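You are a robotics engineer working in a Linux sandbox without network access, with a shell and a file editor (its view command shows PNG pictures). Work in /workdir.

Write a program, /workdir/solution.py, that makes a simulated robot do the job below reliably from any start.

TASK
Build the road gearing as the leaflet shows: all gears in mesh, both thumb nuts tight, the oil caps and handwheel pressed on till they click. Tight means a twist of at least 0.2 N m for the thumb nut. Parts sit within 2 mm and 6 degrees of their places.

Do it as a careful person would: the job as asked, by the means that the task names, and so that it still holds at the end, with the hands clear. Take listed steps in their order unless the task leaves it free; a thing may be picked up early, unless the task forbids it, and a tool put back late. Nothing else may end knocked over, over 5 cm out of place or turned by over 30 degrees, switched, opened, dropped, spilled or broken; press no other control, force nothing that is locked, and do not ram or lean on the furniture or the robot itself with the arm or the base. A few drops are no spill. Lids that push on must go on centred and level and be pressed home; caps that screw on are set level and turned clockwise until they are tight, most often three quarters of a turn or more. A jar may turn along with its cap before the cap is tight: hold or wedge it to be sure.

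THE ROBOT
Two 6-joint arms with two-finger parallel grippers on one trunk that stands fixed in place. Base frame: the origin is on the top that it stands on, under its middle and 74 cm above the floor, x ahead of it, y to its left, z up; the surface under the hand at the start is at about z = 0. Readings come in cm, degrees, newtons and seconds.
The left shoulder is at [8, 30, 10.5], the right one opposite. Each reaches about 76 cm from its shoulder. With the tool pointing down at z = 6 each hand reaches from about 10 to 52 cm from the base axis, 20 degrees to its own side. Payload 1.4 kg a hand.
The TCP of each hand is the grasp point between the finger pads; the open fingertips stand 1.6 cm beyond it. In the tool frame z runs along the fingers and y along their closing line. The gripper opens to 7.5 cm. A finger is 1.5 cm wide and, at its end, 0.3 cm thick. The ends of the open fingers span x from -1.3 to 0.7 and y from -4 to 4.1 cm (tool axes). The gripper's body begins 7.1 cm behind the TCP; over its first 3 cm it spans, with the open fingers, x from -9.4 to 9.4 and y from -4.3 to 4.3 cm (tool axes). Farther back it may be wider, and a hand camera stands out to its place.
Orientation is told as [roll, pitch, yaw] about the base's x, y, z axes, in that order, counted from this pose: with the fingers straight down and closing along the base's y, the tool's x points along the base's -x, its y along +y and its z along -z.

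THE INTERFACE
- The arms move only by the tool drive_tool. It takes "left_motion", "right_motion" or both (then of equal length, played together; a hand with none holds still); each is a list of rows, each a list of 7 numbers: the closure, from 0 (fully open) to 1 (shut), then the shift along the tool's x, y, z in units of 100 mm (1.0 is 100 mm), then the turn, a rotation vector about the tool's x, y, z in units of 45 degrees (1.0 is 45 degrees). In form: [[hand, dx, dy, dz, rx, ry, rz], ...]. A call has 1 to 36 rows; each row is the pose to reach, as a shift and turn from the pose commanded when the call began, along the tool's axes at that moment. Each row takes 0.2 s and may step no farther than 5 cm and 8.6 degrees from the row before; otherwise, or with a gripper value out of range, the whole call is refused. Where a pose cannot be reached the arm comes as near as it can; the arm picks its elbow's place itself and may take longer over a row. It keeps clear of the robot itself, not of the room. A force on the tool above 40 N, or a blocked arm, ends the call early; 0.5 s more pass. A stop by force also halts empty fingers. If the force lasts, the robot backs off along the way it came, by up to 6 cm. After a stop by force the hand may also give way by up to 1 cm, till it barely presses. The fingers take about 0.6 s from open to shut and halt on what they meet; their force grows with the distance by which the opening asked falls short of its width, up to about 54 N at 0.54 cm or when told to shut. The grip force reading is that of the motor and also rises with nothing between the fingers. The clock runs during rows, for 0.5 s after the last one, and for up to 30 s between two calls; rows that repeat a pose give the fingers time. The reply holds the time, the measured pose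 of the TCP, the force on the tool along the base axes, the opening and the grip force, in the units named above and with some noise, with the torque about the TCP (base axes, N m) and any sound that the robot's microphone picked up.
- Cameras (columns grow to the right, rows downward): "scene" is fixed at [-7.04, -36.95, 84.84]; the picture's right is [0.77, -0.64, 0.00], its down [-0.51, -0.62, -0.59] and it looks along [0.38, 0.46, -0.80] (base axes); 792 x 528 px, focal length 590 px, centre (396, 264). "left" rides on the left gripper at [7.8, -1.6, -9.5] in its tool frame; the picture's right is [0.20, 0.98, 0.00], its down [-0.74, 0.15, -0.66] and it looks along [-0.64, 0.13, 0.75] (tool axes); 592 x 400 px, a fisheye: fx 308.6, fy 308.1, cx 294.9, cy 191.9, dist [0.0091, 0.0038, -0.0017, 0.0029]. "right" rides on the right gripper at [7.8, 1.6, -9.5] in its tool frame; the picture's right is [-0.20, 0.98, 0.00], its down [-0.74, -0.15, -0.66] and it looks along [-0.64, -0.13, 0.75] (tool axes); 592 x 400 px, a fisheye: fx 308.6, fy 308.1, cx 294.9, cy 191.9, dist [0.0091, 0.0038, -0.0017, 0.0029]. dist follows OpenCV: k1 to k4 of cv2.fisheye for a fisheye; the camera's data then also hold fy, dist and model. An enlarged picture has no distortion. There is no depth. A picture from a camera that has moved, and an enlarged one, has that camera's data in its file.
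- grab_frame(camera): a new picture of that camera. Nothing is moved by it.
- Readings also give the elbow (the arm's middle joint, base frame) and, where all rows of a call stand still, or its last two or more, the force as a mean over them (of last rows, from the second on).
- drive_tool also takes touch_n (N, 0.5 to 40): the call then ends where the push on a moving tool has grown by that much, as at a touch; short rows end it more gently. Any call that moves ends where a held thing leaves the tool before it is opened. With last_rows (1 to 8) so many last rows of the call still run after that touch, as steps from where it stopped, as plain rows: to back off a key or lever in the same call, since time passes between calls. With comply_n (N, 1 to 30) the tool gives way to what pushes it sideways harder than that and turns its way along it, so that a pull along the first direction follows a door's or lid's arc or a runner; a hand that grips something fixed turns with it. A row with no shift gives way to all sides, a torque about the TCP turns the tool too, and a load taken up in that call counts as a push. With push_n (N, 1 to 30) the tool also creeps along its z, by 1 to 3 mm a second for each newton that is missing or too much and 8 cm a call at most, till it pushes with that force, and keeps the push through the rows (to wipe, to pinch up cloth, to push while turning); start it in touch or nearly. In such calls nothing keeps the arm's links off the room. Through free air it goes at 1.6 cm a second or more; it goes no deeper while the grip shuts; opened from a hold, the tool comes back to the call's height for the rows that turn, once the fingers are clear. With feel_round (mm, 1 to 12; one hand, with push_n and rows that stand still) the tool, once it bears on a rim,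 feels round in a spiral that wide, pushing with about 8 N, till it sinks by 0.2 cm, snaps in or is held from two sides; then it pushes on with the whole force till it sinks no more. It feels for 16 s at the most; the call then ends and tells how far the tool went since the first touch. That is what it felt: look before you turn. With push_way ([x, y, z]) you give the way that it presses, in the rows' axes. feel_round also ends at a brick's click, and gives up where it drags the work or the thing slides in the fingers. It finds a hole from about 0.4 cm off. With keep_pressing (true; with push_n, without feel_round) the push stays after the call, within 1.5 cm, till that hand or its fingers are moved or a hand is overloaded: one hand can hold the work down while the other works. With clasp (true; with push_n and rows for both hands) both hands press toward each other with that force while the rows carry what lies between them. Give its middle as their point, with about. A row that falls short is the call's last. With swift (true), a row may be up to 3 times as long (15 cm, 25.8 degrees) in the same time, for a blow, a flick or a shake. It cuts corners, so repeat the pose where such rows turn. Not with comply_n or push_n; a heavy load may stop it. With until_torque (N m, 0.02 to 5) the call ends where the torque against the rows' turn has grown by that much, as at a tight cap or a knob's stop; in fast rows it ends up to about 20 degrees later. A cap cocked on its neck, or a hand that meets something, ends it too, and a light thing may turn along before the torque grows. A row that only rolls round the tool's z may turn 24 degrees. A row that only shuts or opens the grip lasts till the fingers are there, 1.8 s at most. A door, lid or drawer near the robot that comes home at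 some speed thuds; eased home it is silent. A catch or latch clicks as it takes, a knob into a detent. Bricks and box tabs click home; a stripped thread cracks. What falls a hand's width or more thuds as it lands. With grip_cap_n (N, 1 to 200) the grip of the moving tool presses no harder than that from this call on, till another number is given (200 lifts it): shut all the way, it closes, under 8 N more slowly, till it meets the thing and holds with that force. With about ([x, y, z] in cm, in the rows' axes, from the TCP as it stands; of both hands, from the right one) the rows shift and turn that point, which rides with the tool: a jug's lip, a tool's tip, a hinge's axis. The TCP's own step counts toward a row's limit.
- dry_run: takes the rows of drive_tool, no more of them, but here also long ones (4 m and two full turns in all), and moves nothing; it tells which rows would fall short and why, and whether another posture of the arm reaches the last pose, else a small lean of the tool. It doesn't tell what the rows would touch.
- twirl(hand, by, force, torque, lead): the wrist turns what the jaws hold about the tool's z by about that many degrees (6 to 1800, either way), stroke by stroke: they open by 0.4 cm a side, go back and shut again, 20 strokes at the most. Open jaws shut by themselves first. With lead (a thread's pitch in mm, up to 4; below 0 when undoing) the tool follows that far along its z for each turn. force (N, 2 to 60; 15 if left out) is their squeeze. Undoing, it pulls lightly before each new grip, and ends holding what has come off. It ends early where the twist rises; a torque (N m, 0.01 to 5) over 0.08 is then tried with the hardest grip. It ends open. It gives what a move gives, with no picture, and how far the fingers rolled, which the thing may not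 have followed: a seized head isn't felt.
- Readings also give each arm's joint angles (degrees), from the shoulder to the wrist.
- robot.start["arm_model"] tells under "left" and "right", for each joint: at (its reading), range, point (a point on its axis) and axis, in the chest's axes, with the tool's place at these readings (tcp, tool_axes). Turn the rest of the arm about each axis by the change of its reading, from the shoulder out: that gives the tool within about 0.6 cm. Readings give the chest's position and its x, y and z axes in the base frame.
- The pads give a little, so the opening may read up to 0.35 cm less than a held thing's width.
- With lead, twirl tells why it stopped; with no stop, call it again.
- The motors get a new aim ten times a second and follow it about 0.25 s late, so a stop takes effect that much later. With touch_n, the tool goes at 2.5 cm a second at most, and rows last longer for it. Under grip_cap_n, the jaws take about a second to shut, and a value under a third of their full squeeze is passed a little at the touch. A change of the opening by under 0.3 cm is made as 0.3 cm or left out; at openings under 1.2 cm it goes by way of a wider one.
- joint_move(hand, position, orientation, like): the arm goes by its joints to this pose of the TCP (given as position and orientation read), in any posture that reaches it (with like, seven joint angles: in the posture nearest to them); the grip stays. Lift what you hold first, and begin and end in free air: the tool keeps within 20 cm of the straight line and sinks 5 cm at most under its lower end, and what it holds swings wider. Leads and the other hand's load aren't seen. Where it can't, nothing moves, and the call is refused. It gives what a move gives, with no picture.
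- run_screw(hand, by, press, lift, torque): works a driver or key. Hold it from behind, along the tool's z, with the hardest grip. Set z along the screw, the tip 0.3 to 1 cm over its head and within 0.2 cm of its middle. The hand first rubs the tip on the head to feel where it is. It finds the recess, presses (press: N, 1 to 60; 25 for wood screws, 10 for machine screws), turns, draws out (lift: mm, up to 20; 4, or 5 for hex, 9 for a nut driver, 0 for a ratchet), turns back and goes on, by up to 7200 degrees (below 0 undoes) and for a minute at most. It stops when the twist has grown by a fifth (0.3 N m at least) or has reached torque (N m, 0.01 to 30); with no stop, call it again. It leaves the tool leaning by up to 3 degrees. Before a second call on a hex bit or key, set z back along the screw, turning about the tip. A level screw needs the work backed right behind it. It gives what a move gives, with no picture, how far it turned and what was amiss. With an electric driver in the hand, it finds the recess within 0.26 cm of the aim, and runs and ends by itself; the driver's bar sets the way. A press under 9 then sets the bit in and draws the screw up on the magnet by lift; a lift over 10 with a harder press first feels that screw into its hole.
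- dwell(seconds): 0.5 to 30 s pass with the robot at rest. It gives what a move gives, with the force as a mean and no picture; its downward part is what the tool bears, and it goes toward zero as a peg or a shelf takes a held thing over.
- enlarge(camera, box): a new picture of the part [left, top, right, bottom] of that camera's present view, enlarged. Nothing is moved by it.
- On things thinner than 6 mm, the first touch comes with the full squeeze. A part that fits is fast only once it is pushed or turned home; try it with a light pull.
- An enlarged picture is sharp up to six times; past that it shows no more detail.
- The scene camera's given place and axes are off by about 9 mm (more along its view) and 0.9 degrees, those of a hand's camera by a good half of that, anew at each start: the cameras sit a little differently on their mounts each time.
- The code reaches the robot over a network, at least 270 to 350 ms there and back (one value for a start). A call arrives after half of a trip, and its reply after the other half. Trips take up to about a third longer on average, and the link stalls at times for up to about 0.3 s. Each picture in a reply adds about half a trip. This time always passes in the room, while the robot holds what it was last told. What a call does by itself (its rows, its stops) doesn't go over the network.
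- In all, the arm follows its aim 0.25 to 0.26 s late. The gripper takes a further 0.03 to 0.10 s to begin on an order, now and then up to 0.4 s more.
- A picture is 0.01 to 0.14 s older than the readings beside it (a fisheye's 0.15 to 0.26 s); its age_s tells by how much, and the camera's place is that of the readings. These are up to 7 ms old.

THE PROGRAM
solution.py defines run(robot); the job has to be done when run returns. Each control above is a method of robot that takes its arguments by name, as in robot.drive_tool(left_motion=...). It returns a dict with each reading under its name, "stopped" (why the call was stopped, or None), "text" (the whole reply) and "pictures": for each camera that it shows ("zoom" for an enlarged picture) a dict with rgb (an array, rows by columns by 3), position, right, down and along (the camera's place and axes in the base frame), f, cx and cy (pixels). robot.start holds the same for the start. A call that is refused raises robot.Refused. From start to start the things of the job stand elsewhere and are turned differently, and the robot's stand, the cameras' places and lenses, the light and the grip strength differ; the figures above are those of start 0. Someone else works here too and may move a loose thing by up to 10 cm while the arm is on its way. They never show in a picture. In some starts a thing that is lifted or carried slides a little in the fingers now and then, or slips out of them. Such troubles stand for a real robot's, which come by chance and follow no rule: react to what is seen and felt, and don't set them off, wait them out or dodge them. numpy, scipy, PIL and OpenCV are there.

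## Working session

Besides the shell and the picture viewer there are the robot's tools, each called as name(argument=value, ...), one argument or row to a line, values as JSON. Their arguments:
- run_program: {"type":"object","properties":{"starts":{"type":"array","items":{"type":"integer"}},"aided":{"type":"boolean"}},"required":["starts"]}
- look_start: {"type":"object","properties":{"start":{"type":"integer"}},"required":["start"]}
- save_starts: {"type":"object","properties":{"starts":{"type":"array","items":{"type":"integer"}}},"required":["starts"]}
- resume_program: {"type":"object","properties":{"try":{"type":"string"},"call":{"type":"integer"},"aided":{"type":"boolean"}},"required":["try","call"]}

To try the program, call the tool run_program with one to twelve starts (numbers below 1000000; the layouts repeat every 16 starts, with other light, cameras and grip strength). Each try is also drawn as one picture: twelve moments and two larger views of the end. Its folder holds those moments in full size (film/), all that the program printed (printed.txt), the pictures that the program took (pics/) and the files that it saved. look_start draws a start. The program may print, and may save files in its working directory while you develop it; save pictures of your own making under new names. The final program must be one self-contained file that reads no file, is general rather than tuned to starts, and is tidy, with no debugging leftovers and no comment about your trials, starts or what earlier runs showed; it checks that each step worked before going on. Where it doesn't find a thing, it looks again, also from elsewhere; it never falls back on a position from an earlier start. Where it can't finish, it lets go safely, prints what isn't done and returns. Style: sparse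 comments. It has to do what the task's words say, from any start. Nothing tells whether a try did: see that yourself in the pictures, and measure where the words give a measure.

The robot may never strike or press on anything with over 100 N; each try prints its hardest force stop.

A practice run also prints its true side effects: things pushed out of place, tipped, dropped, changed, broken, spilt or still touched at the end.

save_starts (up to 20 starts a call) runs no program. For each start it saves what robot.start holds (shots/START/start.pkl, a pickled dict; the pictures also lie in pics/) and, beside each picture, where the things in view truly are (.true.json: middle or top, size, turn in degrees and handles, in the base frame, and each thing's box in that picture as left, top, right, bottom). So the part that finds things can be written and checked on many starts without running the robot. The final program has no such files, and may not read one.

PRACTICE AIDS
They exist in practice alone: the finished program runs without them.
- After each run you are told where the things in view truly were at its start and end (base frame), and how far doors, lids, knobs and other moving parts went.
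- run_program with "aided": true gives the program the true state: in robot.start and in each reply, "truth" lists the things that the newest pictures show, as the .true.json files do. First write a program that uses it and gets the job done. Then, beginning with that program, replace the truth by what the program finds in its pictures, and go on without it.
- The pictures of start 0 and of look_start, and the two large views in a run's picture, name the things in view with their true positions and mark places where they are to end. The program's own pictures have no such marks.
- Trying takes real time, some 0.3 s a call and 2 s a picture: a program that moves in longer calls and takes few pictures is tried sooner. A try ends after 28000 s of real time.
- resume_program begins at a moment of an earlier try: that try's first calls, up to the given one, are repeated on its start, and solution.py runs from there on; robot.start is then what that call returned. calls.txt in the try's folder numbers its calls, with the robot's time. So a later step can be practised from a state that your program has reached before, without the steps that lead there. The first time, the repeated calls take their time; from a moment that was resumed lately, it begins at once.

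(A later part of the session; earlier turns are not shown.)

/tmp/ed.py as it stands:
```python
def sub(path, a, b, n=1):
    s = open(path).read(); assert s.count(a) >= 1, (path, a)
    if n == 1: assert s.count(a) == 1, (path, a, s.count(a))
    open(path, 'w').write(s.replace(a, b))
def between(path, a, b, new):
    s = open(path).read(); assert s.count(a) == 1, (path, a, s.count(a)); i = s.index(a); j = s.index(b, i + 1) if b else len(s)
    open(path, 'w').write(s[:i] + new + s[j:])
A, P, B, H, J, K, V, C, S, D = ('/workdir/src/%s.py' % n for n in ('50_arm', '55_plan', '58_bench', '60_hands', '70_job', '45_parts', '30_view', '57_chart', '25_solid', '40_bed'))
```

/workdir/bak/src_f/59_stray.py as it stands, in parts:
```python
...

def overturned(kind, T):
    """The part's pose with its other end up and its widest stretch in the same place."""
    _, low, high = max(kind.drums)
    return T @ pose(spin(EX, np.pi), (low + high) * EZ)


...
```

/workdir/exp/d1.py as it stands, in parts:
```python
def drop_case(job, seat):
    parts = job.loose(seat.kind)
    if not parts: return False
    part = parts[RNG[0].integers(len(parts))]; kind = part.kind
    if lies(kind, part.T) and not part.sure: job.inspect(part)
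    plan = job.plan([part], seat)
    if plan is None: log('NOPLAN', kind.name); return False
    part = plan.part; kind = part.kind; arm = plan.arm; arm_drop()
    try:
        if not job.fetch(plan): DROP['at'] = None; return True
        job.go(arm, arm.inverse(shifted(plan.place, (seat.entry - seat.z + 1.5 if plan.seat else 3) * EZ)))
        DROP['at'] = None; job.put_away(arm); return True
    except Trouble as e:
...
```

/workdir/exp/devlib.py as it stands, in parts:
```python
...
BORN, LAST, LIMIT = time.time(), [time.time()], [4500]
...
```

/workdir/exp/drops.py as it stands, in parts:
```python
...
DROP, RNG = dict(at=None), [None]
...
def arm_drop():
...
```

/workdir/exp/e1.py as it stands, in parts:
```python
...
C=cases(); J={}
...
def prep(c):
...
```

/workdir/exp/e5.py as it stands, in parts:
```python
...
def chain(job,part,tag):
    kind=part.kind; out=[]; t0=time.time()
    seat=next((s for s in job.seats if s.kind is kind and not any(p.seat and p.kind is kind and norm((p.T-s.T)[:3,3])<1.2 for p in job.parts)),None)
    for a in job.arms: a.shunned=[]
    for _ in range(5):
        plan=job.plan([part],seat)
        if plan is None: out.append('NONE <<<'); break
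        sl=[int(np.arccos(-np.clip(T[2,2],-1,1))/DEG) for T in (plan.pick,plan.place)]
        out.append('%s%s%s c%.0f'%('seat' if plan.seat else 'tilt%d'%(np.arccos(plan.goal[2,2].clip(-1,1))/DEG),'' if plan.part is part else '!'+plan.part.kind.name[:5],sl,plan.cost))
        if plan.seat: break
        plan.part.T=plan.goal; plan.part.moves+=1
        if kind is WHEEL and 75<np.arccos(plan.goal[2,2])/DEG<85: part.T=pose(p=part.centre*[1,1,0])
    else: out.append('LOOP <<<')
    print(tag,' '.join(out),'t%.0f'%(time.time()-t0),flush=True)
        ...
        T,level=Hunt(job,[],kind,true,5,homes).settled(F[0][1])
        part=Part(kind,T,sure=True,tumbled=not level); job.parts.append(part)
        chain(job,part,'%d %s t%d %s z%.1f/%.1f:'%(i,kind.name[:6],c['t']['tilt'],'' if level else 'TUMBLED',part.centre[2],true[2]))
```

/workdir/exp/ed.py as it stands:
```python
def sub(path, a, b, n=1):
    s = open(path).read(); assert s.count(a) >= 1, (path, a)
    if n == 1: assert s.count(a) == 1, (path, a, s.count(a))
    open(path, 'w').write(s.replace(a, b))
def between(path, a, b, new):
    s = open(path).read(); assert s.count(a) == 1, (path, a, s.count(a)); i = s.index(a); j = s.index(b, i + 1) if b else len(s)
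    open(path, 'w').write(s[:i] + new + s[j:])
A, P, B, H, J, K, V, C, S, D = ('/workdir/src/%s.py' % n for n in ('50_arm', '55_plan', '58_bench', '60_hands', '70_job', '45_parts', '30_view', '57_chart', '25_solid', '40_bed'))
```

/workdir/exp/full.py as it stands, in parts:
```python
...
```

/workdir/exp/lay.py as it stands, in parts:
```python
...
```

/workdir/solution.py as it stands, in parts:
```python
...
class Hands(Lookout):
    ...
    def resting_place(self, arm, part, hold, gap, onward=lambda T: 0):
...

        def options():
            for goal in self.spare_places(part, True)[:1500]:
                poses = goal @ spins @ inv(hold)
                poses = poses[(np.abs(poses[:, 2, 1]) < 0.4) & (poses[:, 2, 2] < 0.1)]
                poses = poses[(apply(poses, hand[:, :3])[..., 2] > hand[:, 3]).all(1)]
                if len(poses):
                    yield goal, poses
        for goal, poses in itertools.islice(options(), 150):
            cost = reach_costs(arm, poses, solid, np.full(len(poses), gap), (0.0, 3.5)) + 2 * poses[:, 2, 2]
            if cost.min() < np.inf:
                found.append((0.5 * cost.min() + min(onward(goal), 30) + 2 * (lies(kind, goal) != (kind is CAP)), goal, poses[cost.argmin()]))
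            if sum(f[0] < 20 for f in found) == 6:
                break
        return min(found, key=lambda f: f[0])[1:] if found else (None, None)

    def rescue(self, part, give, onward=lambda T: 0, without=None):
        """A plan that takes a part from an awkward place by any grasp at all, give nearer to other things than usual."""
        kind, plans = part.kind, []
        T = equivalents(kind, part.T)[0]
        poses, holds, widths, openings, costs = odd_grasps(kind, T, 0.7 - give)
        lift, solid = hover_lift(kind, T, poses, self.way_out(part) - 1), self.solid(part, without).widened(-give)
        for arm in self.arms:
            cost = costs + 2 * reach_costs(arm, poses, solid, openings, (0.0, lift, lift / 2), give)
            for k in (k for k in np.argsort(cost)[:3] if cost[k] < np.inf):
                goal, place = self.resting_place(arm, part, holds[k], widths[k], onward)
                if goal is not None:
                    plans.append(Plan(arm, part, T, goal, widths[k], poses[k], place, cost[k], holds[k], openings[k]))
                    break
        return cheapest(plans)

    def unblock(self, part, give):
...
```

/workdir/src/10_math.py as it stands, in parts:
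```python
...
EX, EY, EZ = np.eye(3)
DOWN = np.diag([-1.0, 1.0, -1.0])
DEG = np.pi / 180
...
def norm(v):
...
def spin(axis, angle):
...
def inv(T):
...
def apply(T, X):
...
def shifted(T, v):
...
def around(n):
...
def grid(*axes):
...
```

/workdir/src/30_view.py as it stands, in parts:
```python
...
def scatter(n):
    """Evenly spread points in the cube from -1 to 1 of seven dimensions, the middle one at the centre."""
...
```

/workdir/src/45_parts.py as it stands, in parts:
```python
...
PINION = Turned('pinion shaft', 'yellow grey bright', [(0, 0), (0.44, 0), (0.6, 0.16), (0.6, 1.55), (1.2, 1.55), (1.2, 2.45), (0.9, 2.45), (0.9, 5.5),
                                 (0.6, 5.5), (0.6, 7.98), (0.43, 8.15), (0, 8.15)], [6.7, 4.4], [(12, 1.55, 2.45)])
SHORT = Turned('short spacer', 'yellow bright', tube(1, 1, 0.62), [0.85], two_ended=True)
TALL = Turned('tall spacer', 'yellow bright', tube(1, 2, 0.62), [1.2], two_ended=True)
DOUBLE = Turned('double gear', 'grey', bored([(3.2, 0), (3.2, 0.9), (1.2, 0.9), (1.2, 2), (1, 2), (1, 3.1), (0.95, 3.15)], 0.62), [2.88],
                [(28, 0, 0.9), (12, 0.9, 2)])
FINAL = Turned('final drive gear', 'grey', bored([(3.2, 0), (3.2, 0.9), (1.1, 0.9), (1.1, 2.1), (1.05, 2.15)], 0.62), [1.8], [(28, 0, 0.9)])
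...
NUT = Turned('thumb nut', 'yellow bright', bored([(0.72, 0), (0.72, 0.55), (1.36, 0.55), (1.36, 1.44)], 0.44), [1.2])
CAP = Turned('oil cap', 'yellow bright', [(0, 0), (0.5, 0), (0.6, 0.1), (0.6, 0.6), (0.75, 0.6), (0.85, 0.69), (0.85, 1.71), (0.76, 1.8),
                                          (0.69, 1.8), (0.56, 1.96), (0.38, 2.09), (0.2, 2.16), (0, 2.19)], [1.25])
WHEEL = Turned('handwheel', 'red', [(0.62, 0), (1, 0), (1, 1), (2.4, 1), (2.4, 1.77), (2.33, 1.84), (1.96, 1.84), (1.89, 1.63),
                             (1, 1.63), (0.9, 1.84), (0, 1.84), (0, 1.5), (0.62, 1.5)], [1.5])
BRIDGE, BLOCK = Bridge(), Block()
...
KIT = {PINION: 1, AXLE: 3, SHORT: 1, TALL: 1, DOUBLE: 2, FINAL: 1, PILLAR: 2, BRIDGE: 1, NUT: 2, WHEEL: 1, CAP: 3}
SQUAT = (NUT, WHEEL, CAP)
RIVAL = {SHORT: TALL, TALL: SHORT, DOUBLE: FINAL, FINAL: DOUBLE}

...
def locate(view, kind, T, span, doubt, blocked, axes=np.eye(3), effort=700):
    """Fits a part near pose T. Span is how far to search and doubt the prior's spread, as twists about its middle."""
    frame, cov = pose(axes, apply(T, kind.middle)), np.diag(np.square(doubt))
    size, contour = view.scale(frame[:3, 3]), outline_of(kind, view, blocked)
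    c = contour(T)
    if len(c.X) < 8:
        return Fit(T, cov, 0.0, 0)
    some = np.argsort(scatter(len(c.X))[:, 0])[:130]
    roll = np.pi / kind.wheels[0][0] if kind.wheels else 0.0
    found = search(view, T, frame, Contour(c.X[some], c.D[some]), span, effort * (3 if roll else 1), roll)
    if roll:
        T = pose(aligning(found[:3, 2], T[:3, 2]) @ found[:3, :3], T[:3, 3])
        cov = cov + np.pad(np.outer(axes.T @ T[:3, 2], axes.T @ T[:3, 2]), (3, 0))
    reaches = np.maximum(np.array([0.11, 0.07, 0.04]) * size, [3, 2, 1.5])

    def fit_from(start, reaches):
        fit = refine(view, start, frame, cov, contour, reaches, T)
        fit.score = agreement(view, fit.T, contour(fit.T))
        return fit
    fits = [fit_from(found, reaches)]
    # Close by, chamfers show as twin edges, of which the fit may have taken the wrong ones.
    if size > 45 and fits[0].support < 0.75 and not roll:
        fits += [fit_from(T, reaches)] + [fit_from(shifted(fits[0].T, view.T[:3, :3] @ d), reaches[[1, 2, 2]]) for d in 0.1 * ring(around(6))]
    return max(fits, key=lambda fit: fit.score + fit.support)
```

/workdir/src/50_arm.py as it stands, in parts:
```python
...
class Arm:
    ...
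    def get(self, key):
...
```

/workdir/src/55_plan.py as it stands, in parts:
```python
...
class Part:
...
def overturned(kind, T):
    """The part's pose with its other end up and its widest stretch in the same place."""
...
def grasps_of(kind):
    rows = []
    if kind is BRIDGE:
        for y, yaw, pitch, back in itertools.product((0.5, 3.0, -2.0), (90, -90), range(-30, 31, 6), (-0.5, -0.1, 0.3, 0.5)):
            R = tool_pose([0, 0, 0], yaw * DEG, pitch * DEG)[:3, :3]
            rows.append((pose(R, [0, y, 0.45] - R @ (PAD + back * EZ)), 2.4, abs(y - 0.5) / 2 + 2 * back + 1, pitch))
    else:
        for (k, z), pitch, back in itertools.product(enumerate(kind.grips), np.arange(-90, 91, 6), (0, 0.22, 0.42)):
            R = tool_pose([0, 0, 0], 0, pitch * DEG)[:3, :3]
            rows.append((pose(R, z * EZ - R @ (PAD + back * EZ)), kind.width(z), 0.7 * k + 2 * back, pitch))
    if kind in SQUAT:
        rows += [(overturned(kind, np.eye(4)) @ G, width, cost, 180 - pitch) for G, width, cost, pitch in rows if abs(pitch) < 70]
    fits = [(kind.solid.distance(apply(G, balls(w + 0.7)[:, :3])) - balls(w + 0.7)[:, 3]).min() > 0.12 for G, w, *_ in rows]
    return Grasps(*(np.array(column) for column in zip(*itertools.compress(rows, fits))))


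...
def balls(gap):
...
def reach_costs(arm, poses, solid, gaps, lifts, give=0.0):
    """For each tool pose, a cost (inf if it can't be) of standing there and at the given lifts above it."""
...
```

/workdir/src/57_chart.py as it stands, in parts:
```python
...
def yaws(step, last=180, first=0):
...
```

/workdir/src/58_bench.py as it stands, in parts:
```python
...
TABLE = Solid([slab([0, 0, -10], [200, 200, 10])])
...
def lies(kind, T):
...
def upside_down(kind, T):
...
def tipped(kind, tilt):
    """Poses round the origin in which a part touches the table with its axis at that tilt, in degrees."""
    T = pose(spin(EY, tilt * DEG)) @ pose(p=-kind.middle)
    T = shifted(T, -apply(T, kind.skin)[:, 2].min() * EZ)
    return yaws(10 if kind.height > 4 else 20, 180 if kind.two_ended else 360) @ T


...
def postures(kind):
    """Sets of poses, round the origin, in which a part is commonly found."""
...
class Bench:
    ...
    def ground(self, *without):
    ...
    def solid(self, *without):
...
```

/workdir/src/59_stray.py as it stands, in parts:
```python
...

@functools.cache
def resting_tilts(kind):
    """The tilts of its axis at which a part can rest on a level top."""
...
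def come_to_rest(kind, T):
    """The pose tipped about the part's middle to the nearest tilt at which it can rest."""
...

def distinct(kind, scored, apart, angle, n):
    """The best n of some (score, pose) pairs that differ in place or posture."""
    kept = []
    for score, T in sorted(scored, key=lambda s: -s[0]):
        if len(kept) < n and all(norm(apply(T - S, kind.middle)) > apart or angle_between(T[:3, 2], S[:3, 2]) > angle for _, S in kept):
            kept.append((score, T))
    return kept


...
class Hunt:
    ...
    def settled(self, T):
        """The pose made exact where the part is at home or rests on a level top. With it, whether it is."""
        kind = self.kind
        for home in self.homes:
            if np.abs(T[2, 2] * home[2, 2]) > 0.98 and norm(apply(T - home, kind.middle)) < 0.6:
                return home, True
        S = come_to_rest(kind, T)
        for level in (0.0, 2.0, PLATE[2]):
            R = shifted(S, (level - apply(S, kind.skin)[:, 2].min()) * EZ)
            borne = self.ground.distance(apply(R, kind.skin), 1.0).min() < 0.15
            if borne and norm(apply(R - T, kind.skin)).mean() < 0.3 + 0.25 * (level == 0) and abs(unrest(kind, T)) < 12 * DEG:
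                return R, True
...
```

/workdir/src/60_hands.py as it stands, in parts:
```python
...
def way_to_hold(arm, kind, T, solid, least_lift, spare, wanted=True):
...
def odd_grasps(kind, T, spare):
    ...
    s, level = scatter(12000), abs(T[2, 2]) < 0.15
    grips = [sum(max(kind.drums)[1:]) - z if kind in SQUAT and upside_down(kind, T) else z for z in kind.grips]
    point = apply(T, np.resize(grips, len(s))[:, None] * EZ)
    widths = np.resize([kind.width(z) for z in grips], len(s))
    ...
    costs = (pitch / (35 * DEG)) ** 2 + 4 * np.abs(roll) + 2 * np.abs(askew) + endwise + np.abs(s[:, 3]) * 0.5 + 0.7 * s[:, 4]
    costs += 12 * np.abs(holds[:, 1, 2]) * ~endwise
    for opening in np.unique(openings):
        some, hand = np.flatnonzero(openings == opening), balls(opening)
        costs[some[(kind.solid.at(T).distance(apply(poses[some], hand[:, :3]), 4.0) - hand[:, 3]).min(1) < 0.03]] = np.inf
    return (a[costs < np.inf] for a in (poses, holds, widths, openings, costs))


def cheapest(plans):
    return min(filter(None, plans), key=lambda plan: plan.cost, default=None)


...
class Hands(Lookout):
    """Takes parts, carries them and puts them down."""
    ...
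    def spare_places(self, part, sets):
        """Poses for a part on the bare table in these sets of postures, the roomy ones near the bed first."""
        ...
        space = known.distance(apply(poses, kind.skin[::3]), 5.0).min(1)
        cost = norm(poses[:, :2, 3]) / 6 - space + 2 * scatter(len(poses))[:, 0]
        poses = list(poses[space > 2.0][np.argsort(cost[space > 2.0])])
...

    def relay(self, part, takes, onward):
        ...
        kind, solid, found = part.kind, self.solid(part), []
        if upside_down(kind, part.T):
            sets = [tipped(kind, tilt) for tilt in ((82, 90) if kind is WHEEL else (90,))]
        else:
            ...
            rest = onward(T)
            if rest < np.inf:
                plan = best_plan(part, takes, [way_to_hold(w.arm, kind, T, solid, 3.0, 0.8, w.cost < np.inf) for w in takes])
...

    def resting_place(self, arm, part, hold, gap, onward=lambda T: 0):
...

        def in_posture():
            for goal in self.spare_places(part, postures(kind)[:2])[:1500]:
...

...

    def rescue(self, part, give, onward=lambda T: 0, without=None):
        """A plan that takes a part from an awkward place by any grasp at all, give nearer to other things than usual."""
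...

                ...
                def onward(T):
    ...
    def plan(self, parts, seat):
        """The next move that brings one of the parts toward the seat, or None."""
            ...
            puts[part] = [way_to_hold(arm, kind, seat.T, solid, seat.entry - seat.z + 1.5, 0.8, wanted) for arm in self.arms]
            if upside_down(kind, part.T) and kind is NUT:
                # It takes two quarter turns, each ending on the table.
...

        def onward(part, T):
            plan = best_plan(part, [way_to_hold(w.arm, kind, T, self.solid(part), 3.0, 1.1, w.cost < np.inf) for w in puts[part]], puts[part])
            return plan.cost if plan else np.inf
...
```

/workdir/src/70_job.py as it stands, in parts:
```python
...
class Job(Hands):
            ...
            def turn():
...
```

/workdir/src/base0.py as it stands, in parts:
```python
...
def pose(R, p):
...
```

```bash
cd /workdir && cat > exp/e6.py <<'EOF'
from e5 import *
job,vs=prep(C[96]); so=job.ground()
for kind in (NUT,WHEEL,TALL,SHORT,CAP):
    g=grasps_of(kind)
    for tilt in (0,90,180):
        if tilt==180 and kind.two_ended: continue
        ok=set()
        for T in tipped(kind,tilt)[::2]:
            for p in ([-12,-12,0],[-14,12,0],[-8,-20,0]):
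                for a in job.arms:
                    w=way_to_hold(a,kind,shifted(T,p),TABLE,3,.8); ok|=set(g.pitch[w.cost<np.inf].tolist())
        ok=sorted(ok); runs=[(ok[k]) for k in range(len(ok)) if k==0 or k==len(ok)-1 or ok[k]-ok[k-1]>7 or ok[k+1]-ok[k]>7]
        print(kind.name,tilt,runs)
EOF
timeout 500 ./py exp/e6.py; sed -n 60,96p src/25_solid.py
```

```text
thumb nut 0 [-42, 36]
thumb nut 90 [-90, -54, 48, 90, 114, 132, 234, 246]
thumb nut 180 [150, 210]
handwheel 0 [-48, 36]
handwheel 90 [-90, -48, 42, 90, 114, 138, 228, 246]
handwheel 180 [180]
tall spacer 0 [-42, 36]
tall spacer 90 [-90, -54, 48, 90]
short spacer 0 [-42, 36]
short spacer 90 [-90, -54, 48, 90]
oil cap 0 [-42, 36]
oil cap 90 [-90, -54, 48, 90, 114, 132, 234, 246]
oil cap 180 [156, 204]
    return np.interp(z, [-5.4, -4.8, -3.7, -2, 0, TIP], [-9.6, -7.5, -5.6, -3.7, -1.9, -0.55])


def finger_thickness(z):
    return np.interp(z, [-4.8, -3.5, -1.18, 1.5], [2.25, 1.75, 0.772, 0.29])


def in_fingers(X, gap, margin):
    x, y, z = X[..., 0], np.abs(X[..., 1]) - gap / 2, X[..., 2]
    return ((z < TIP + margin) & (x < FRONT + margin) & (x > finger_back(z) - margin)
            & ((y > -margin) | (z < -6.3)) & (y < finger_thickness(z) + margin))


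def hand_hulls(gap):
    """Convex pieces that cover what the hand's camera sees of the hand."""
    for side in (-1, 1):
        for levels in ((TIP, -1.2), (-1.2, -3.7), (-3.7, -5.4, -6.6)):
            yield np.array([[x, side * (gap / 2 + t), z] for z in levels
                            for x in (FRONT, finger_back(z)) for t in (0, finger_thickness(z))])
    yield grid([-9.6, 1.0], np.linspace(-6.5, 6.5, 5), [-6.3, -9.0])


def hand_balls(gap):
    """Rows of x, y, z and radius that fill the fingers, the gripper's body and the camera."""
    balls = []
    for z in (1.45, 1.0, 0.5, 0.0, -0.6, -1.3, -2.1, -3.0, -4.0, -5.0, -6.0):
        r = finger_thickness(z) / 2
        a, b = finger_back(z + 0.7 * r) + r, FRONT - r
        xs = np.linspace(a, b, int((b - a) / max(0.45, 1.4 * r)) + 2)
        balls.append(grid(xs, [-gap / 2 - r, gap / 2 + r], [z], [r]))
    balls.append(grid(np.linspace(-8.4, -0.6, 5), np.linspace(-3.2, 3.2, 4), [-7.9], [1.4]))
    balls.append(grid([-4.4], [0], [-11.5, -14, -17], [3.6]))
    balls.append(grid([1, 3, 5], [0], [-11.5], [1.6]))
    balls.append(grid([8.3], [-1.3, 1.3], [-10.2], [2.0]))
    return np.concatenate(balls)
```

```bash
cd /workdir && ./py - <<'EOF'
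from ed import *
sub(P,'''        rows += [(overturned(kind, np.eye(4)) @ G, width, cost, 180 - pitch) for G, width, cost, pitch in rows if abs(pitch) < 70]
''','''        rows += [(overturned(kind, np.eye(4)) @ G @ pose(p=x * EX), width, cost + abs(x), 180 - pitch)
                 for G, width, cost, pitch in rows if abs(pitch) < 70 for x in (0, 0.35 * np.sign(pitch))]
''')
EOF
timeout 500 ./py exp/e6.py | grep 180; cat > exp/e7.py <<'EOF'
from e5 import *
def runs(g,ok):
    ok=sorted(set(g.pitch[ok].tolist())); return [(ok[k]) for k in range(len(ok)) if k==0 or k==len(ok)-1 or ok[k]-ok[k-1]>7 or ok[k+1]-ok[k]>7]
for i in (76,82):
    c=C[i]; kind=c['kind']; job,vs=prep(c); g=grasps_of(kind); so=job.solid()
    seat=next((s for s in job.seats if s.kind is kind and not any(p.seat and p.kind is kind and norm((p.T-s.T)[:3,3])<1.2 for p in job.parts)),None)
    print(c['run'],seat.y,[(p.kind.name[:4],p.T[1,3].round(1)) for p in job.parts if p.seat])
    for a in job.arms: print(a.name,'seat',runs(g,way_to_hold(a,kind,seat.T,so,seat.entry-seat.z+1.5,.8).cost<np.inf))
    part=Part(kind,c['T'])
    for sets in (postures(kind)[:1],postures(kind)[1:]):
        L=job.spare_places(part,sets); print(len(L))
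        for T in L[:40:5]: print('  ',T[:2,3].round(0),[runs(g,way_to_hold(a,kind,T,so,3,.8).cost<np.inf) for a in job.arms])
EOF
timeout 500 ./py exp/e7.py
```

```text
thumb nut 180 [144, 222]
handwheel 180 [168, 192]
oil cap 180 [144, 222]
024_start5 3.045 []
left seat [-66, 60]
right seat [-66, 54]
124
   [-13.  -7.] [[-60, 42], [-60, 36, 48]]
   [-4. 32.] [[-60, 48], [-54]]
   [17. -7.] [[-60, -12, 6, 54], [-54, 48]]
   [ -1. -43.] [[], [-60, 48]]
   [ 8. 44.] [[-60, 60], []]
   [ 8. 38.] [[-60, 54], []]
   [11. 32.] [[-60, 60], []]
   [32. 35.] [[-60, -18, 12, 54], []]
1059
   [-11.  -7.] [[60, 90], [-90, -72]]
   [-11.  -6.] [[72, 78], []]
   [18. -7.] [[60, 90], [-90]]
   [-15. -13.] [[60, 84], [-90, -66]]
   [16. -7.] [[-90, -66, 60, 90], [-90]]
   [-6. 32.] [[-90, -66], []]
   [10. 32.] [[-90, -60, 60, 90], []]
   [14. 34.] [[60, 90], []]
024_start5 -7.154999999999999 []
left seat [-60, 42]
right seat [-60, 42]
200
   [-13. -10.] [[-42, 24], [-42, 30]]
   [17. -1.] [[-42, 30], [-42, 36]]
   [-10.  -1.] [[-42, 24], [-42, 18]]
   [20. -7.] [[-42, -12, 0, 30], [-42, 36]]
   [ 2. 35.] [[-42, 36], []]
   [17. -7.] [[-42, 36], [-42, 30]]
   [-4. 29.] [[-42, 36], []]
   [ 2. 32.] [[-42, 36], []]
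1755
   [-12.  -2.] [[48, 90], []]
   [-12.   4.] [[66, 90], []]
   [-9. -1.] [[78, 90], [66, 90]]
   [-12. -11.] [[90], []]
   [-14.  -8.] [[60, 84], [-90, -66]]
   [17. -5.] [[-84, -66, 60, 90], []]
   [-11.  -2.] [[-90, -72, 60, 90], [-90, -72]]
   [-12.  10.] [[60, 90], []]
```

```bash
cd /workdir && ./py - <<'EOF'
from ed import *
F='/workdir/src/59_stray.py'
sub(F,'''def distinct(''','''def on_level(kind, T, level=0.0):
    """The pose that a part settles to from T on a level top."""
    T = come_to_rest(kind, T)
    return shifted(T, (level - apply(T, kind.skin)[:, 2].min()) * EZ)


def distinct(''')
sub(F,'''        S = come_to_rest(kind, T)
''','')
sub(F,'''            R = shifted(S, (level - apply(S, kind.skin)[:, 2].min()) * EZ)
''','''            R = on_level(kind, T, level)
''')
between(H,'''        if upside_down(kind, part.T):
            sets''','''            if rest < np.inf:''','''        for T in self.spare_places(part, next_postures(kind, part.T))[:500]:
            rest = onward(T if kind is BRIDGE else on_level(kind, T))
''')
sub(H,'''def cheapest(plans):''','''def next_postures(kind, T):
    """Sets of postures in which to lay down a part that is at T. A squat one is let go aslant, to fall the rest of a quarter turn."""
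    if upside_down(kind, T):
        return [tipped(kind, 103)]
    if not lies(kind, T):
        return postures(kind)[:1]
    return postures(kind)[kind is CAP:2] + [tipped(kind, 20)] * (kind in (SHORT, TALL, NUT, WHEEL))


def cheapest(plans):''')
sub(H,'2 * scatter(len(poses))[:, 0]','2 * scatter(len(poses))[:, part.moves % 7]')
sub(B,'yaws(10 if kind.height > 4 else 20, 180 if kind.two_ended else 360) @ T','yaws(10 if kind.height > 4 else 20, 180 if kind.two_ended and tilt == 90 else 360) @ T')
sub('exp/e5.py','''        if kind is WHEEL and 75<np.arccos(plan.goal[2,2])/DEG<85: part.T=pose(p=part.centre*[1,1,0])
''','''        if plan.part.kind is not BRIDGE: plan.part.T=on_level(plan.part.kind,plan.goal)
''')
EOF
grep -n "scatter" -A4 src/10_math.py src/30_view.py | grep -A5 "def scatter"; ./e5 18 41 43 66 76 77 82 95 96 28 6 9
```

```text
src/30_view.py:177:def scatter(n):
src/30_view.py-178-    """Evenly spread points in the cube from -1 to 1 of seven dimensions, the middle one at the centre."""
src/30_view.py-179-    k = np.arange(n)[:, None] - n // 2
src/30_view.py-180-    return (0.5 + k * [0.8191725, 0.6710436, 0.4142136, 0.7320508, 0.2360680, 0.5497005, 0.6457513]) % 1 * 2 - 1
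src/30_view.py-181-
--
12
6 short  t90  z1.0/1.0: tilt19[36, 34] c7 seat[0, 0] c1 t2
9 double t140  z1.8/1.8: tilt108[32, 0] c6 NONE <<< t1
18 thumb  t180  z0.7/1.1: tilt178[1, 0] c2 tilt175[4, 0] c2 tilt175[4, 0] c2 tilt175[4, 0] c2 tilt175[4, 0] c2 LOOP <<< t18
28 short  t90  z1.0/1.0: tilt90[0, 0] c13 seat[42, 48] c7 t4
41 thumb  t153 TUMBLED z3.0/3.3: tilt164[0, 0] c1 tilt175[4, 0] c2 tilt175[4, 0] c2 tilt175[4, 0] c2 tilt175[4, 0] c2 LOOP <<< t22
43 thumb  t90  z1.4/1.4: tilt90[10, 0] c0 tilt19[41, 29] c5 seat[5, 6] c0 t3
66 thumb  t180  z0.7/0.7: tilt166[13, 0] c3 tilt177[2, 0] c2 tilt177[2, 0] c2 tilt178[1, 0] c2 tilt178[1, 0] c2 LOOP <<< t23
76 stub a t90  z0.6/0.6: tilt90[5, 5] c3 tilt90[1, 1] c2 tilt0[29, 59] c7 seat[6, 6] c0 t37
77 stub a t90  z0.6/0.6: tilt90[5, 5] c3 tilt90[1, 1] c2 tilt0[29, 59] c7 seat[6, 6] c0 t38
82 tall s t90  z1.0/1.0: tilt90[23, 13] c12 tilt20[30, 40] c6 seat[12, 11] c1 t26
95 thumb  t180  z0.7/0.7: tilt168[11, 0] c2 tilt175[4, 0] c2 tilt175[4, 0] c2 tilt175[4, 0] c2 tilt175[4, 0] c2 LOOP <<< t23
96 thumb  t180  z0.7/0.7: tilt178[1, 0] c2 tilt178[1, 0] c2 tilt178[1, 0] c2 tilt175[4, 0] c2 tilt178[1, 0] c2 LOOP <<< t23
```

```bash
cd /workdir && ./py - <<'EOF'
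from ed import *
F='/workdir/src/59_stray.py'
between(P,'    if kind in SQUAT:','    fits = [','')
s=open(P).read(); i=s.index('def overturned'); j=s.index('@functools.cache\ndef grasps_of'); fn=s[i:j]; open(P,'w').write(s[:i]+s[j:])
sub(F,'def distinct(',fn+'def distinct(')
sub(K,'SQUAT = (NUT, WHEEL, CAP)\n','')
sub(H,'''    grips = [sum(max(kind.drums)[1:]) - z if kind in SQUAT and upside_down(kind, T) else z for z in kind.grips]
''','''    grips = [max(kind.drums)[1] + 0.2] if upside_down(kind, T) and not kind.wheels else kind.grips
''')
sub(H,'''    if upside_down(kind, T):
        return [tipped(kind, 103)]
''','')
between(H,'            if upside_down(kind, part.T) and kind is NUT:','''
        def onward(part, T):''','')
sub(H,'''    costs += 12 * np.abs(holds[:, 1, 2]) * ~endwise
''','''    costs += 12 * np.abs(holds[:, 1, 2]) * ~endwise
    if upside_down(kind, T):
        costs += 25 * np.arccos(-holds[:, 2, 2].clip(-1, 1)) + 20 * np.abs(roll)
''')
between(H,'''        def in_posture():''','''    def rescue(self''','''        def options():
            for goal in self.spare_places(part, postures(kind)[:2])[:1500]:
                poses = goal @ spins @ inv(hold)
                poses = poses[(np.abs(poses[:, 2, 1]) < 0.4) & (poses[:, 2, 2] < 0.1)]
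                poses = poses[(apply(poses, hand[:, :3])[..., 2] > hand[:, 3]).all(1)]
                if len(poses):
                    yield goal, poses
        for goal, poses in itertools.islice(options(), 150):
            cost = reach_costs(arm, poses, solid, np.full(len(poses), gap), (0.0, 3.5)) + 2 * poses[:, 2, 2]
            if cost.min() < np.inf:
                found.append((0.5 * cost.min() + min(onward(goal), 30) + 2 * (lies(kind, goal) != (kind is CAP)), goal, poses[cost.argmin()]))
            if sum(f[0] < 20 for f in found) == 6:
                break
        return min(found, key=lambda f: f[0])[1:] if found else self.righting_place(arm, part, hold, gap)

    def righting_place(self, arm, part, hold, gap):
        """Where to let a part that is held so touch the table as near to upright as can be, and the tool's pose there."""
        kind, hand = part.kind, balls(gap)
        A = grid(around(12), np.arange(-66, 67, 3) * DEG, [0, 0.7, 1.4])
        poses = pose(spin(EZ, A[:, 0]) @ spin(EY, A[:, 1]) @ DOWN) @ pose(p=-apply(hold, kind.middle))
        poses = shifted(poses, (A[:, 2:] - apply(poses @ hold, kind.skin)[..., 2].min(1, keepdims=True)) * EZ)
        tilt, options = np.arccos((poses @ hold)[:, 2, 2].clip(-1, 1)), []
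        for place in self.spare_places(part, postures(kind)[:1])[:25]:
            there = shifted(poses, place[:3, 3] * [1, 1, 0])
            cost = 0.2 * reach_costs(arm, there, self.solid(part), np.full(len(A), gap), (0.0, 3.5)) + tilt / (10 * DEG) + A[:, 2]
            options.append((cost.min(), there[cost.argmin()]))
        cost, T = min(options, key=lambda o: o[0], default=(np.inf, None))
        return (T @ hold, T) if cost < np.inf else (None, None)

''')
sub(H,'''        kind, hand = part.kind, balls(gap)
        A =''','''        kind = part.kind
        A =''')
sub('exp/e5.py',"out.append('%s%s%s c%.0f'%(","out.append('%s%s%s h%.1f c%.0f'%(")
sub('exp/e5.py',",sl,plan.cost))",",sl,0 if plan.seat else apply(plan.goal,plan.part.kind.skin)[:,2].min(),plan.cost))")
sub('exp/e5.py',"""        if plan.part.kind is not BRIDGE:""","""        if kind in (WHEEL,DOUBLE,FINAL) and plan.goal[2,2]>.1: part.T=pose(p=part.centre*[1,1,0])
        elif plan.part.kind is not BRIDGE:""")
sub('exp/e5.py',"""        part=Part(kind,T,sure""","""        if 'wheel' in sys.argv: kind=WHEEL; T=shifted(tipped(WHEEL,180)[0],true*[1,1,0]); job.parts=[p for p in job.parts if p.kind is not WHEEL]
        if 'final' in sys.argv: kind=FINAL; T=shifted(tipped(FINAL,180)[0],true*[1,1,0]); job.parts=[p for p in job.parts if p.kind is not FINAL]
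        if 'cap' in sys.argv: kind=CAP; T=shifted(tipped(CAP,180)[0],true*[1,1,0])
        part=Part(kind,T,sure""")
EOF
./e5 18 41 66 95 9 10 58 43; ./e5 95 66 wheel;  ./e5 95 66 cap
```

```text
8
9 double t140  z1.8/1.8: tilt48[32, 59] h0.0 c54 seat[5, 5] h0.0 c0 t2
10 double t140  z1.8/1.8: NONE <<< t4
18 thumb  t180  z0.7/1.1: tilt97[43, 39] h0.0 c65 tilt20[36, 34] h0.0 c6 seat[0, 0] h0.0 c1 t5
41 thumb  t153 TUMBLED z3.0/3.3: tilt91[52, 36] h0.0 c62 tilt20[36, 34] h0.0 c4 seat[6, 5] h0.0 c0 t8
43 thumb  t90  z1.4/1.4: tilt90[10, 42] h0.0 c0 tilt58[5, 36] h0.0 c-0 tilt20[42, 28] h0.0 c5 seat[12, 11] h0.0 c1 t52
58 double t140  z1.9/1.8: NONE <<< t4
66 thumb  t180  z0.7/0.7: tilt103[37, 39] h0.0 c66 tilt20[35, 34] h0.0 c5 seat[6, 6] h0.0 c0 t5
95 thumb  t180  z0.7/0.7: tilt98[42, 39] h0.0 c64 tilt19[29, 39] h0.0 c5 seat[0, 0] h0.0 c0 t20
2
66 handwh t180  z0.9/0.7: tilt118[16, 45] h0.0 c75 tilt20[24, 46] h0.0 c4 seat[5, 6] h0.0 c0 t6
95 handwh t180  z0.9/0.7: tilt99[38, 42] h0.0 c68 seat[18, 72] h0.0 c3 t4
2
66 oil ca t180  z0.6/0.7: tilt100[43, 36] h0.0 c64 seat[36, 53] h0.0 c7 t4
95 oil ca t180  z0.6/0.7: tilt101[42, 36] h0.0 c63 seat[18, 72] h0.0 c5 t5
```

```bash
cd /workdir && ./py - <<'EOF'
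from ed import *
sub(H,'np.arange(-66, 67, 3) * DEG, [0, 0.7, 1.4])','np.arange(-66, 67, 3) * DEG, [0, 1, 2, 3])')
sub(H,'''        for place in self.spare_places(part, postures(kind)[:1])[:25]:
''','''        falls_back = np.maximum(tilt - (102 if kind.extent < 2 else 84) * DEG, 0)
        for place in self.spare_places(part, postures(kind)[:1])[:25]:
''')
sub(H,' + tilt / (10 * DEG) + A[:, 2]',' + (tilt + 3 * falls_back) / (10 * DEG) + A[:, 2]')
EOF
./e5 66 95 96 wheel; ./e5 66 95; cat > exp/d2.py <<'EOF'
_fetch = Hands.fetch
def fetch(self, plan):
    if RNG[0] is None: RNG[0] = np.random.default_rng(int(abs(self.robot.start['left_position'][0]) * 1000) + SEED)
    DROP['at'] = None; kind = plan.part.kind; DROPS[kind] = DROPS.get(kind, 0)
    if plan.seat and DROPS[kind] < 1 and RNG[0].random() < RATE.get(kind, .45): DROPS[kind] += 1; arm_drop(); LIMIT[0] = 6000
    return _fetch(self, plan)
Hands.fetch = fetch; DROPS = {}; SEED = 1; RATE = {NUT: .9, BRIDGE: .3, PINION: .3, DOUBLE: .2, FINAL: .3}
EOF
./mk exp/full.py && (timeout 500 ./py exp/t1.py 0 6 11 > /tmp/m_a.txt 2>&1 & timeout 500 ./py exp/t1.py 5 14 15 > /tmp/m_b.txt 2>&1; wait); cat /tmp/m_a.txt /tmp/m_b.txt | cut -c1-150
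```

```text
3
66 handwh t180  z0.9/0.7: tilt103[16, 59] h3.0 c75 seat[11, 78] h0.0 c6 t2
95 handwh t180  z0.9/0.7: tilt81[38, 59] h3.0 c68 seat[6, 6] h0.0 c0 t5
96 handwh t180  z0.9/0.7: tilt81[38, 59] h3.0 c66 seat[6, 6] h0.0 c0 t2
2
66 thumb  t180  z0.7/0.7: tilt103[37, 39] h0.0 c66 tilt20[35, 34] h0.0 c5 seat[6, 6] h0.0 c0 t6
95 thumb  t180  z0.7/0.7: tilt98[42, 39] h0.0 c64 tilt19[29, 39] h0.0 c5 seat[0, 0] h0.0 c0 t22
== start 0 20
relays 1
END ALL DONE t 1374.4 calls 602
== start 6 26
relays 4
RESCUE 0.0 oil cap opening 2.4 width 1.7
END ALL DONE t 1553.4 calls 654
== start 11 22
relays 3
RESCUE 0.0 oil cap opening 2.4 width 1.7
END ALL DONE t 1459.0 calls 630
== start 5 22
relays 1
RESCUE 0.0 oil cap opening 2.4 width 1.7
END ALL DONE t 1375.0 calls 590
== start 14 23
relays 3
RESCUE 0.0 short spacer opening 2.8 width 2
RESCUE 0.0 oil cap opening 3.0 width 1.7
END ALL DONE t 1453.9 calls 627
== start 15 20
relays 2
END ALL DONE t 1458.3 calls 623
```

```bash
cd /workdir && cp -r src bak/src_g
./mk exp/drops.py exp/full.py exp/d2.py && ./py -c "import ast;ast.parse(open('solution.py').read())"
```

```text
(no output)
```

run_program(
  starts=[1,11,14,15],
  aided=true,
)

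```text
start 1: the program ran to its end; ended at 2210 s after 1040 calls; force stops 0; side effects: none; picture: runs/025_start1/film.png
truly, at the start (base frame, cm): stub axle middle [34.5, -11.8, 3.7], turned -90.0 degrees; stub axle middle [34.5, -16.0, 3.7], turned -90.0 degrees; stub axle middle [34.5, -20.2, 3.7], turned -90.0 degrees; pinion shaft middle [9.2, -17.7, 4.1], turned 61.0 degrees; short spacer middle [10.3, 16.6, 0.5], turned 14.0 degrees; tall spacer middle [34.5, 46.7, 1.0], turned 71.0 degrees; double gear middle [30.4, 31.7, 1.6], turned -109.0 degrees; double gear middle [17.6, 33.1, 1.6], turned 12.0 degrees; final drive gear middle [42.7, 26.0, 1.1], turned -103.0 degrees; bearing bridge middle [39.9, 6.4, 1.5], turned -108.0 degrees; pillar middle [28.5, -12.5, 4.6], turned -90.0 degrees; pillar middle [28.5, -19.5, 4.6], turned -90.0 degrees; thumb nut middle [43.1, 7.0, 0.7], turned -92.0 degrees; thumb nut middle [39.4, -27.6, 0.7], turned 155.0 degrees; oil cap middle [24.7, -29.8, 0.9], turned -40.0 degrees; oil cap middle [30.9, -28.5, 0.9], turned -169.0 degrees
truly, at the end (base frame, cm): pinion shaft middle [25.5, 17.7, 6.2], turned 75.0 degrees; double gear middle [25.4, 12.5, 5.2], turned 109.0 degrees; double gear middle [25.4, 7.5, 6.2], turned 160.0 degrees; final drive gear middle [25.4, 2.3, 6.7], turned 176.0 degrees; bearing bridge middle [25.5, 9.4, 8.5], turned -90.0 degrees; pillar middle [25.5, -3.2, 5.2], turned -47.0 degrees; pillar middle [25.5, 22.0, 5.2], turned -106.0 degrees; thumb nut middle [25.5, -3.2, 9.3], turned 130.0 degrees; thumb nut middle [25.5, 22.0, 9.3], turned -67.0 degrees; oil cap middle [25.5, 2.3, 9.7], turned -64.0 degrees; oil cap middle [25.5, 12.5, 9.7], turned 147.0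 degrees; oil cap middle [25.5, 7.4, 9.7], turned 6.0 degrees; handwheel middle [25.5, 17.7, 10.1], turned -103.0 degrees; flywheel middle [26.5, 63.6, 6.1], turned 90.0 degrees; end cap middle [39.5, 64.8, 4.4], turned 90.0 degrees; spoke middle [22.6, -60.0, 1.8], turned -90.0 degrees

start 11: the program ran to its end; ended at 2384 s after 1147 calls; force stops 0; side effects: none; picture: runs/025_start11/film.png
truly, at the start (base frame, cm): stub axle middle [34.5, -21.8, 3.7], turned -90.0 degrees; stub axle middle [34.5, -26.0, 3.7], turned -90.0 degrees; stub axle middle [34.5, -30.2, 3.7], turned -90.0 degrees; pinion shaft middle [6.9, -9.7, 1.4], turned -165.0 degrees; short spacer middle [36.3, 19.2, 0.5], turned 66.0 degrees; tall spacer middle [41.0, 7.4, 1.0], turned -87.0 degrees; double gear middle [4.6, 12.9, 1.6], turned -138.0 degrees; double gear middle [42.1, 30.9, 1.6], turned 50.0 degrees; final drive gear middle [11.1, -4.8, 1.1], turned 121.0 degrees; bearing bridge middle [34.6, -3.4, 1.5], turned 96.0 degrees; pillar middle [28.5, -22.5, 4.6], turned -90.0 degrees; pillar middle [28.5, -29.5, 4.6], turned -90.0 degrees; thumb nut middle [15.7, -19.3, 0.7], turned 106.0 degrees; thumb nut middle [9.8, -13.5, 0.7], turned 106.0 degrees; oil cap middle [14.0, -32.7, 0.9], turned 132.0 degrees; oil cap middle [47.9, -23.7, 0.9], turned -91.0 degrees
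truly, at the end (base frame, cm): stub axle middle [25.5, -7.7, 5.3], turned -147.0 degrees; stub axle middle [25.5, -2.6, 5.3], turned -14.0 degrees; pinion shaft middle [25.5, 7.7, 6.2], turned 149.0 degrees; double gear middle [25.5, -2.6, 6.2], turned -178.0 degrees; double gear middle [25.5, 2.6, 5.2], turned 26.0 degrees; final drive gear middle [25.6, -7.7, 6.7], turned 89.0 degrees; bearing bridge middle [25.5, -0.6, 8.5], turned -90.0 degrees; pillar middle [25.5, -13.2, 5.2], turned -34.0 degrees; thumb nut middle [25.5, 12.0, 9.3], turned 95.0 degrees; thumb nut middle [25.5, -13.2, 9.3], turned 126.0 degrees; oil cap middle [25.5, -2.6, 9.7], turned -32.0 degrees; oil cap middle [25.5, -7.7, 9.7], turned -179.0 degrees; oil cap middle [32.0, -0.2, 0.8], turned -166.0 degrees; handwheel middle [25.5, 7.7, 10.1], turned -71.0 degrees; spoke middle [22.6, -70.0, 1.8], turned -90.0 degrees; spoke middle [19.0, -70.0, 1.8], turned -90.0 degrees

start 14: the program ran to its end; ended at 2519 s after 1157 calls; force stops 0; side effects: none; picture: runs/025_start14/film.png
truly, at the start (base frame, cm): stub axle middle [34.5, -21.8, 3.7], turned -90.0 degrees; stub axle middle [34.5, -26.0, 3.7], turned -90.0 degrees; stub axle middle [34.5, -30.2, 3.7], turned -90.0 degrees; pinion shaft middle [11.9, -3.2, 1.3], turned 76.0 degrees; short spacer middle [28.9, -18.7, 0.5], turned -123.0 degrees; tall spacer middle [43.4, -16.2, 1.0], turned -41.0 degrees; double gear middle [24.0, 25.0, 1.6], turned 39.0 degrees; double gear middle [14.5, 8.3, 1.6], turned 19.0 degrees; final drive gear middle [43.9, 9.6, 1.1], turned -92.0 degrees; bearing bridge middle [36.5, -0.6, 1.9], turned -90.0 degrees; pillar middle [28.5, -22.5, 4.6], turned -90.0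 degrees; pillar middle [28.5, -29.5, 4.6], turned -90.0 degrees; thumb nut middle [43.7, 25.8, 0.7], turned 177.0 degrees; thumb nut middle [57.0, -24.7, 0.7], turned 164.0 degrees; oil cap middle [30.4, -37.6, 0.9], turned 157.0 degrees; oil cap middle [18.4, -32.3, 0.9], turned 13.0 degrees
truly, at the end (base frame, cm): stub axle middle [34.2, -22.1, 3.7], turned -78.0 degrees; stub axle middle [25.5, -2.5, 5.3], turned 30.0 degrees; stub axle middle [25.5, 2.6, 5.3], turned 1.0 degrees; pinion shaft middle [25.5, 7.7, 6.2], turned -135.0 degrees; short spacer middle [28.9, -18.7, 0.5], turned -123.0 degrees; tall spacer middle [43.4, -16.2, 1.0], turned -41.0 degrees; double gear middle [24.0, 25.0, 1.6], turned 39.0 degrees; double gear middle [14.5, 8.3, 1.6], turned 19.0 degrees; final drive gear middle [43.9, 9.6, 1.1], turned -92.0 degrees; bearing bridge middle [36.5, -0.6, 1.9], turned -90.0 degrees; pillar middle [28.5, -22.5, 4.6], turned -90.0 degrees; pillar middle [28.5, -29.5, 4.6], turned -90.0 degrees; thumb nut middle [57.0, -24.7, 0.7], turned 164.0 degrees; oil cap middle [30.4, -37.6, 0.9], turned 157.0 degrees; oil cap middle [18.4, -32.3, 0.9], turned 13.0 degrees; oil cap middle [38.2, -18.5, 0.9], turned 23.0 degrees
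Stopped, as the stub axle is not to be found. Not done: stub axle, short spacer, tall spacer, double gear, double gear, final drive gear, pillar, pillar, bearing bridge, thumb nut, thumb nut, handwheel, oil cap, oil cap, oil cap

start 15: the program ran to its end; ended at 4659 s after 2128 calls; force stops 0; side effects: none; picture: runs/025_start15/film.png
truly, at the start (base frame, cm): stub axle middle [34.5, -21.8, 3.7], turned -90.0 degrees; stub axle middle [34.5, -26.0, 3.7], turned -90.0 degrees; stub axle middle [34.5, -30.2, 3.7], turned -90.0 degrees; pinion shaft middle [30.6, -19.8, 3.0], turned -44.0 degrees; short spacer middle [42.4, 17.5, 0.5], turned 134.0 degrees; tall spacer middle [43.8, 2.7, 1.0], turned -146.0 degrees; double gear middle [2.5, 10.9, 1.6], turned 85.0 degrees; double gear middle [32.7, 24.5, 1.6], turned 157.0 degrees; final drive gear middle [43.5, 32.9, 1.1], turned 3.0 degrees; bearing bridge middle [33.6, 1.9, 1.4], turned 96.0 degrees; pillar middle [28.5, -22.5, 4.6], turned -90.0 degrees; pillar middle [28.5, -29.5, 4.6], turned -90.0 degrees; thumb nut middle [44.6, -12.1, 0.7], turned 76.0 degrees; thumb nut middle [4.3, -15.9, 0.7], turned 92.0 degrees; oil cap middle [16.3, -6.1, 0.9], turned 63.0 degrees; oil cap middle [13.9, -9.7, 0.9], turned -167.0 degrees
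truly, at the end (base frame, cm): pinion shaft middle [25.5, 7.7, 6.2], turned 54.0 degrees; double gear middle [25.5, -2.6, 6.2], turned 172.0 degrees; double gear middle [25.5, 2.6, 5.2], turned 168.0 degrees; final drive gear middle [25.5, -7.8, 6.7], turned -24.0 degrees; bearing bridge middle [25.5, -0.6, 8.5], turned -90.0 degrees; pillar middle [25.5, 11.9, 5.2], turned 78.0 degrees; pillar middle [25.5, -13.2, 5.2], turned -34.0 degrees; thumb nut middle [25.5, 12.0, 9.3], turned -112.0 degrees; thumb nut middle [25.5, -13.2, 9.3], turned -172.0 degrees; oil cap middle [25.5, 2.6, 9.7], turned -79.0 degrees; oil cap middle [25.5, -7.7, 9.7], turned 79.0 degrees; oil cap middle [25.5, -2.6, 9.7], turned 169.0 degrees; handwheel middle [25.5, 7.7, 10.1], turned -101.0 degrees; spoke middle [22.6, -70.0, 1.8], turned -90.0 degrees; spoke middle [19.0, -70.0, 1.8], turned -90.0 degrees; spoke middle [15.4, -70.0, 1.8], turned -90.0 degrees
```

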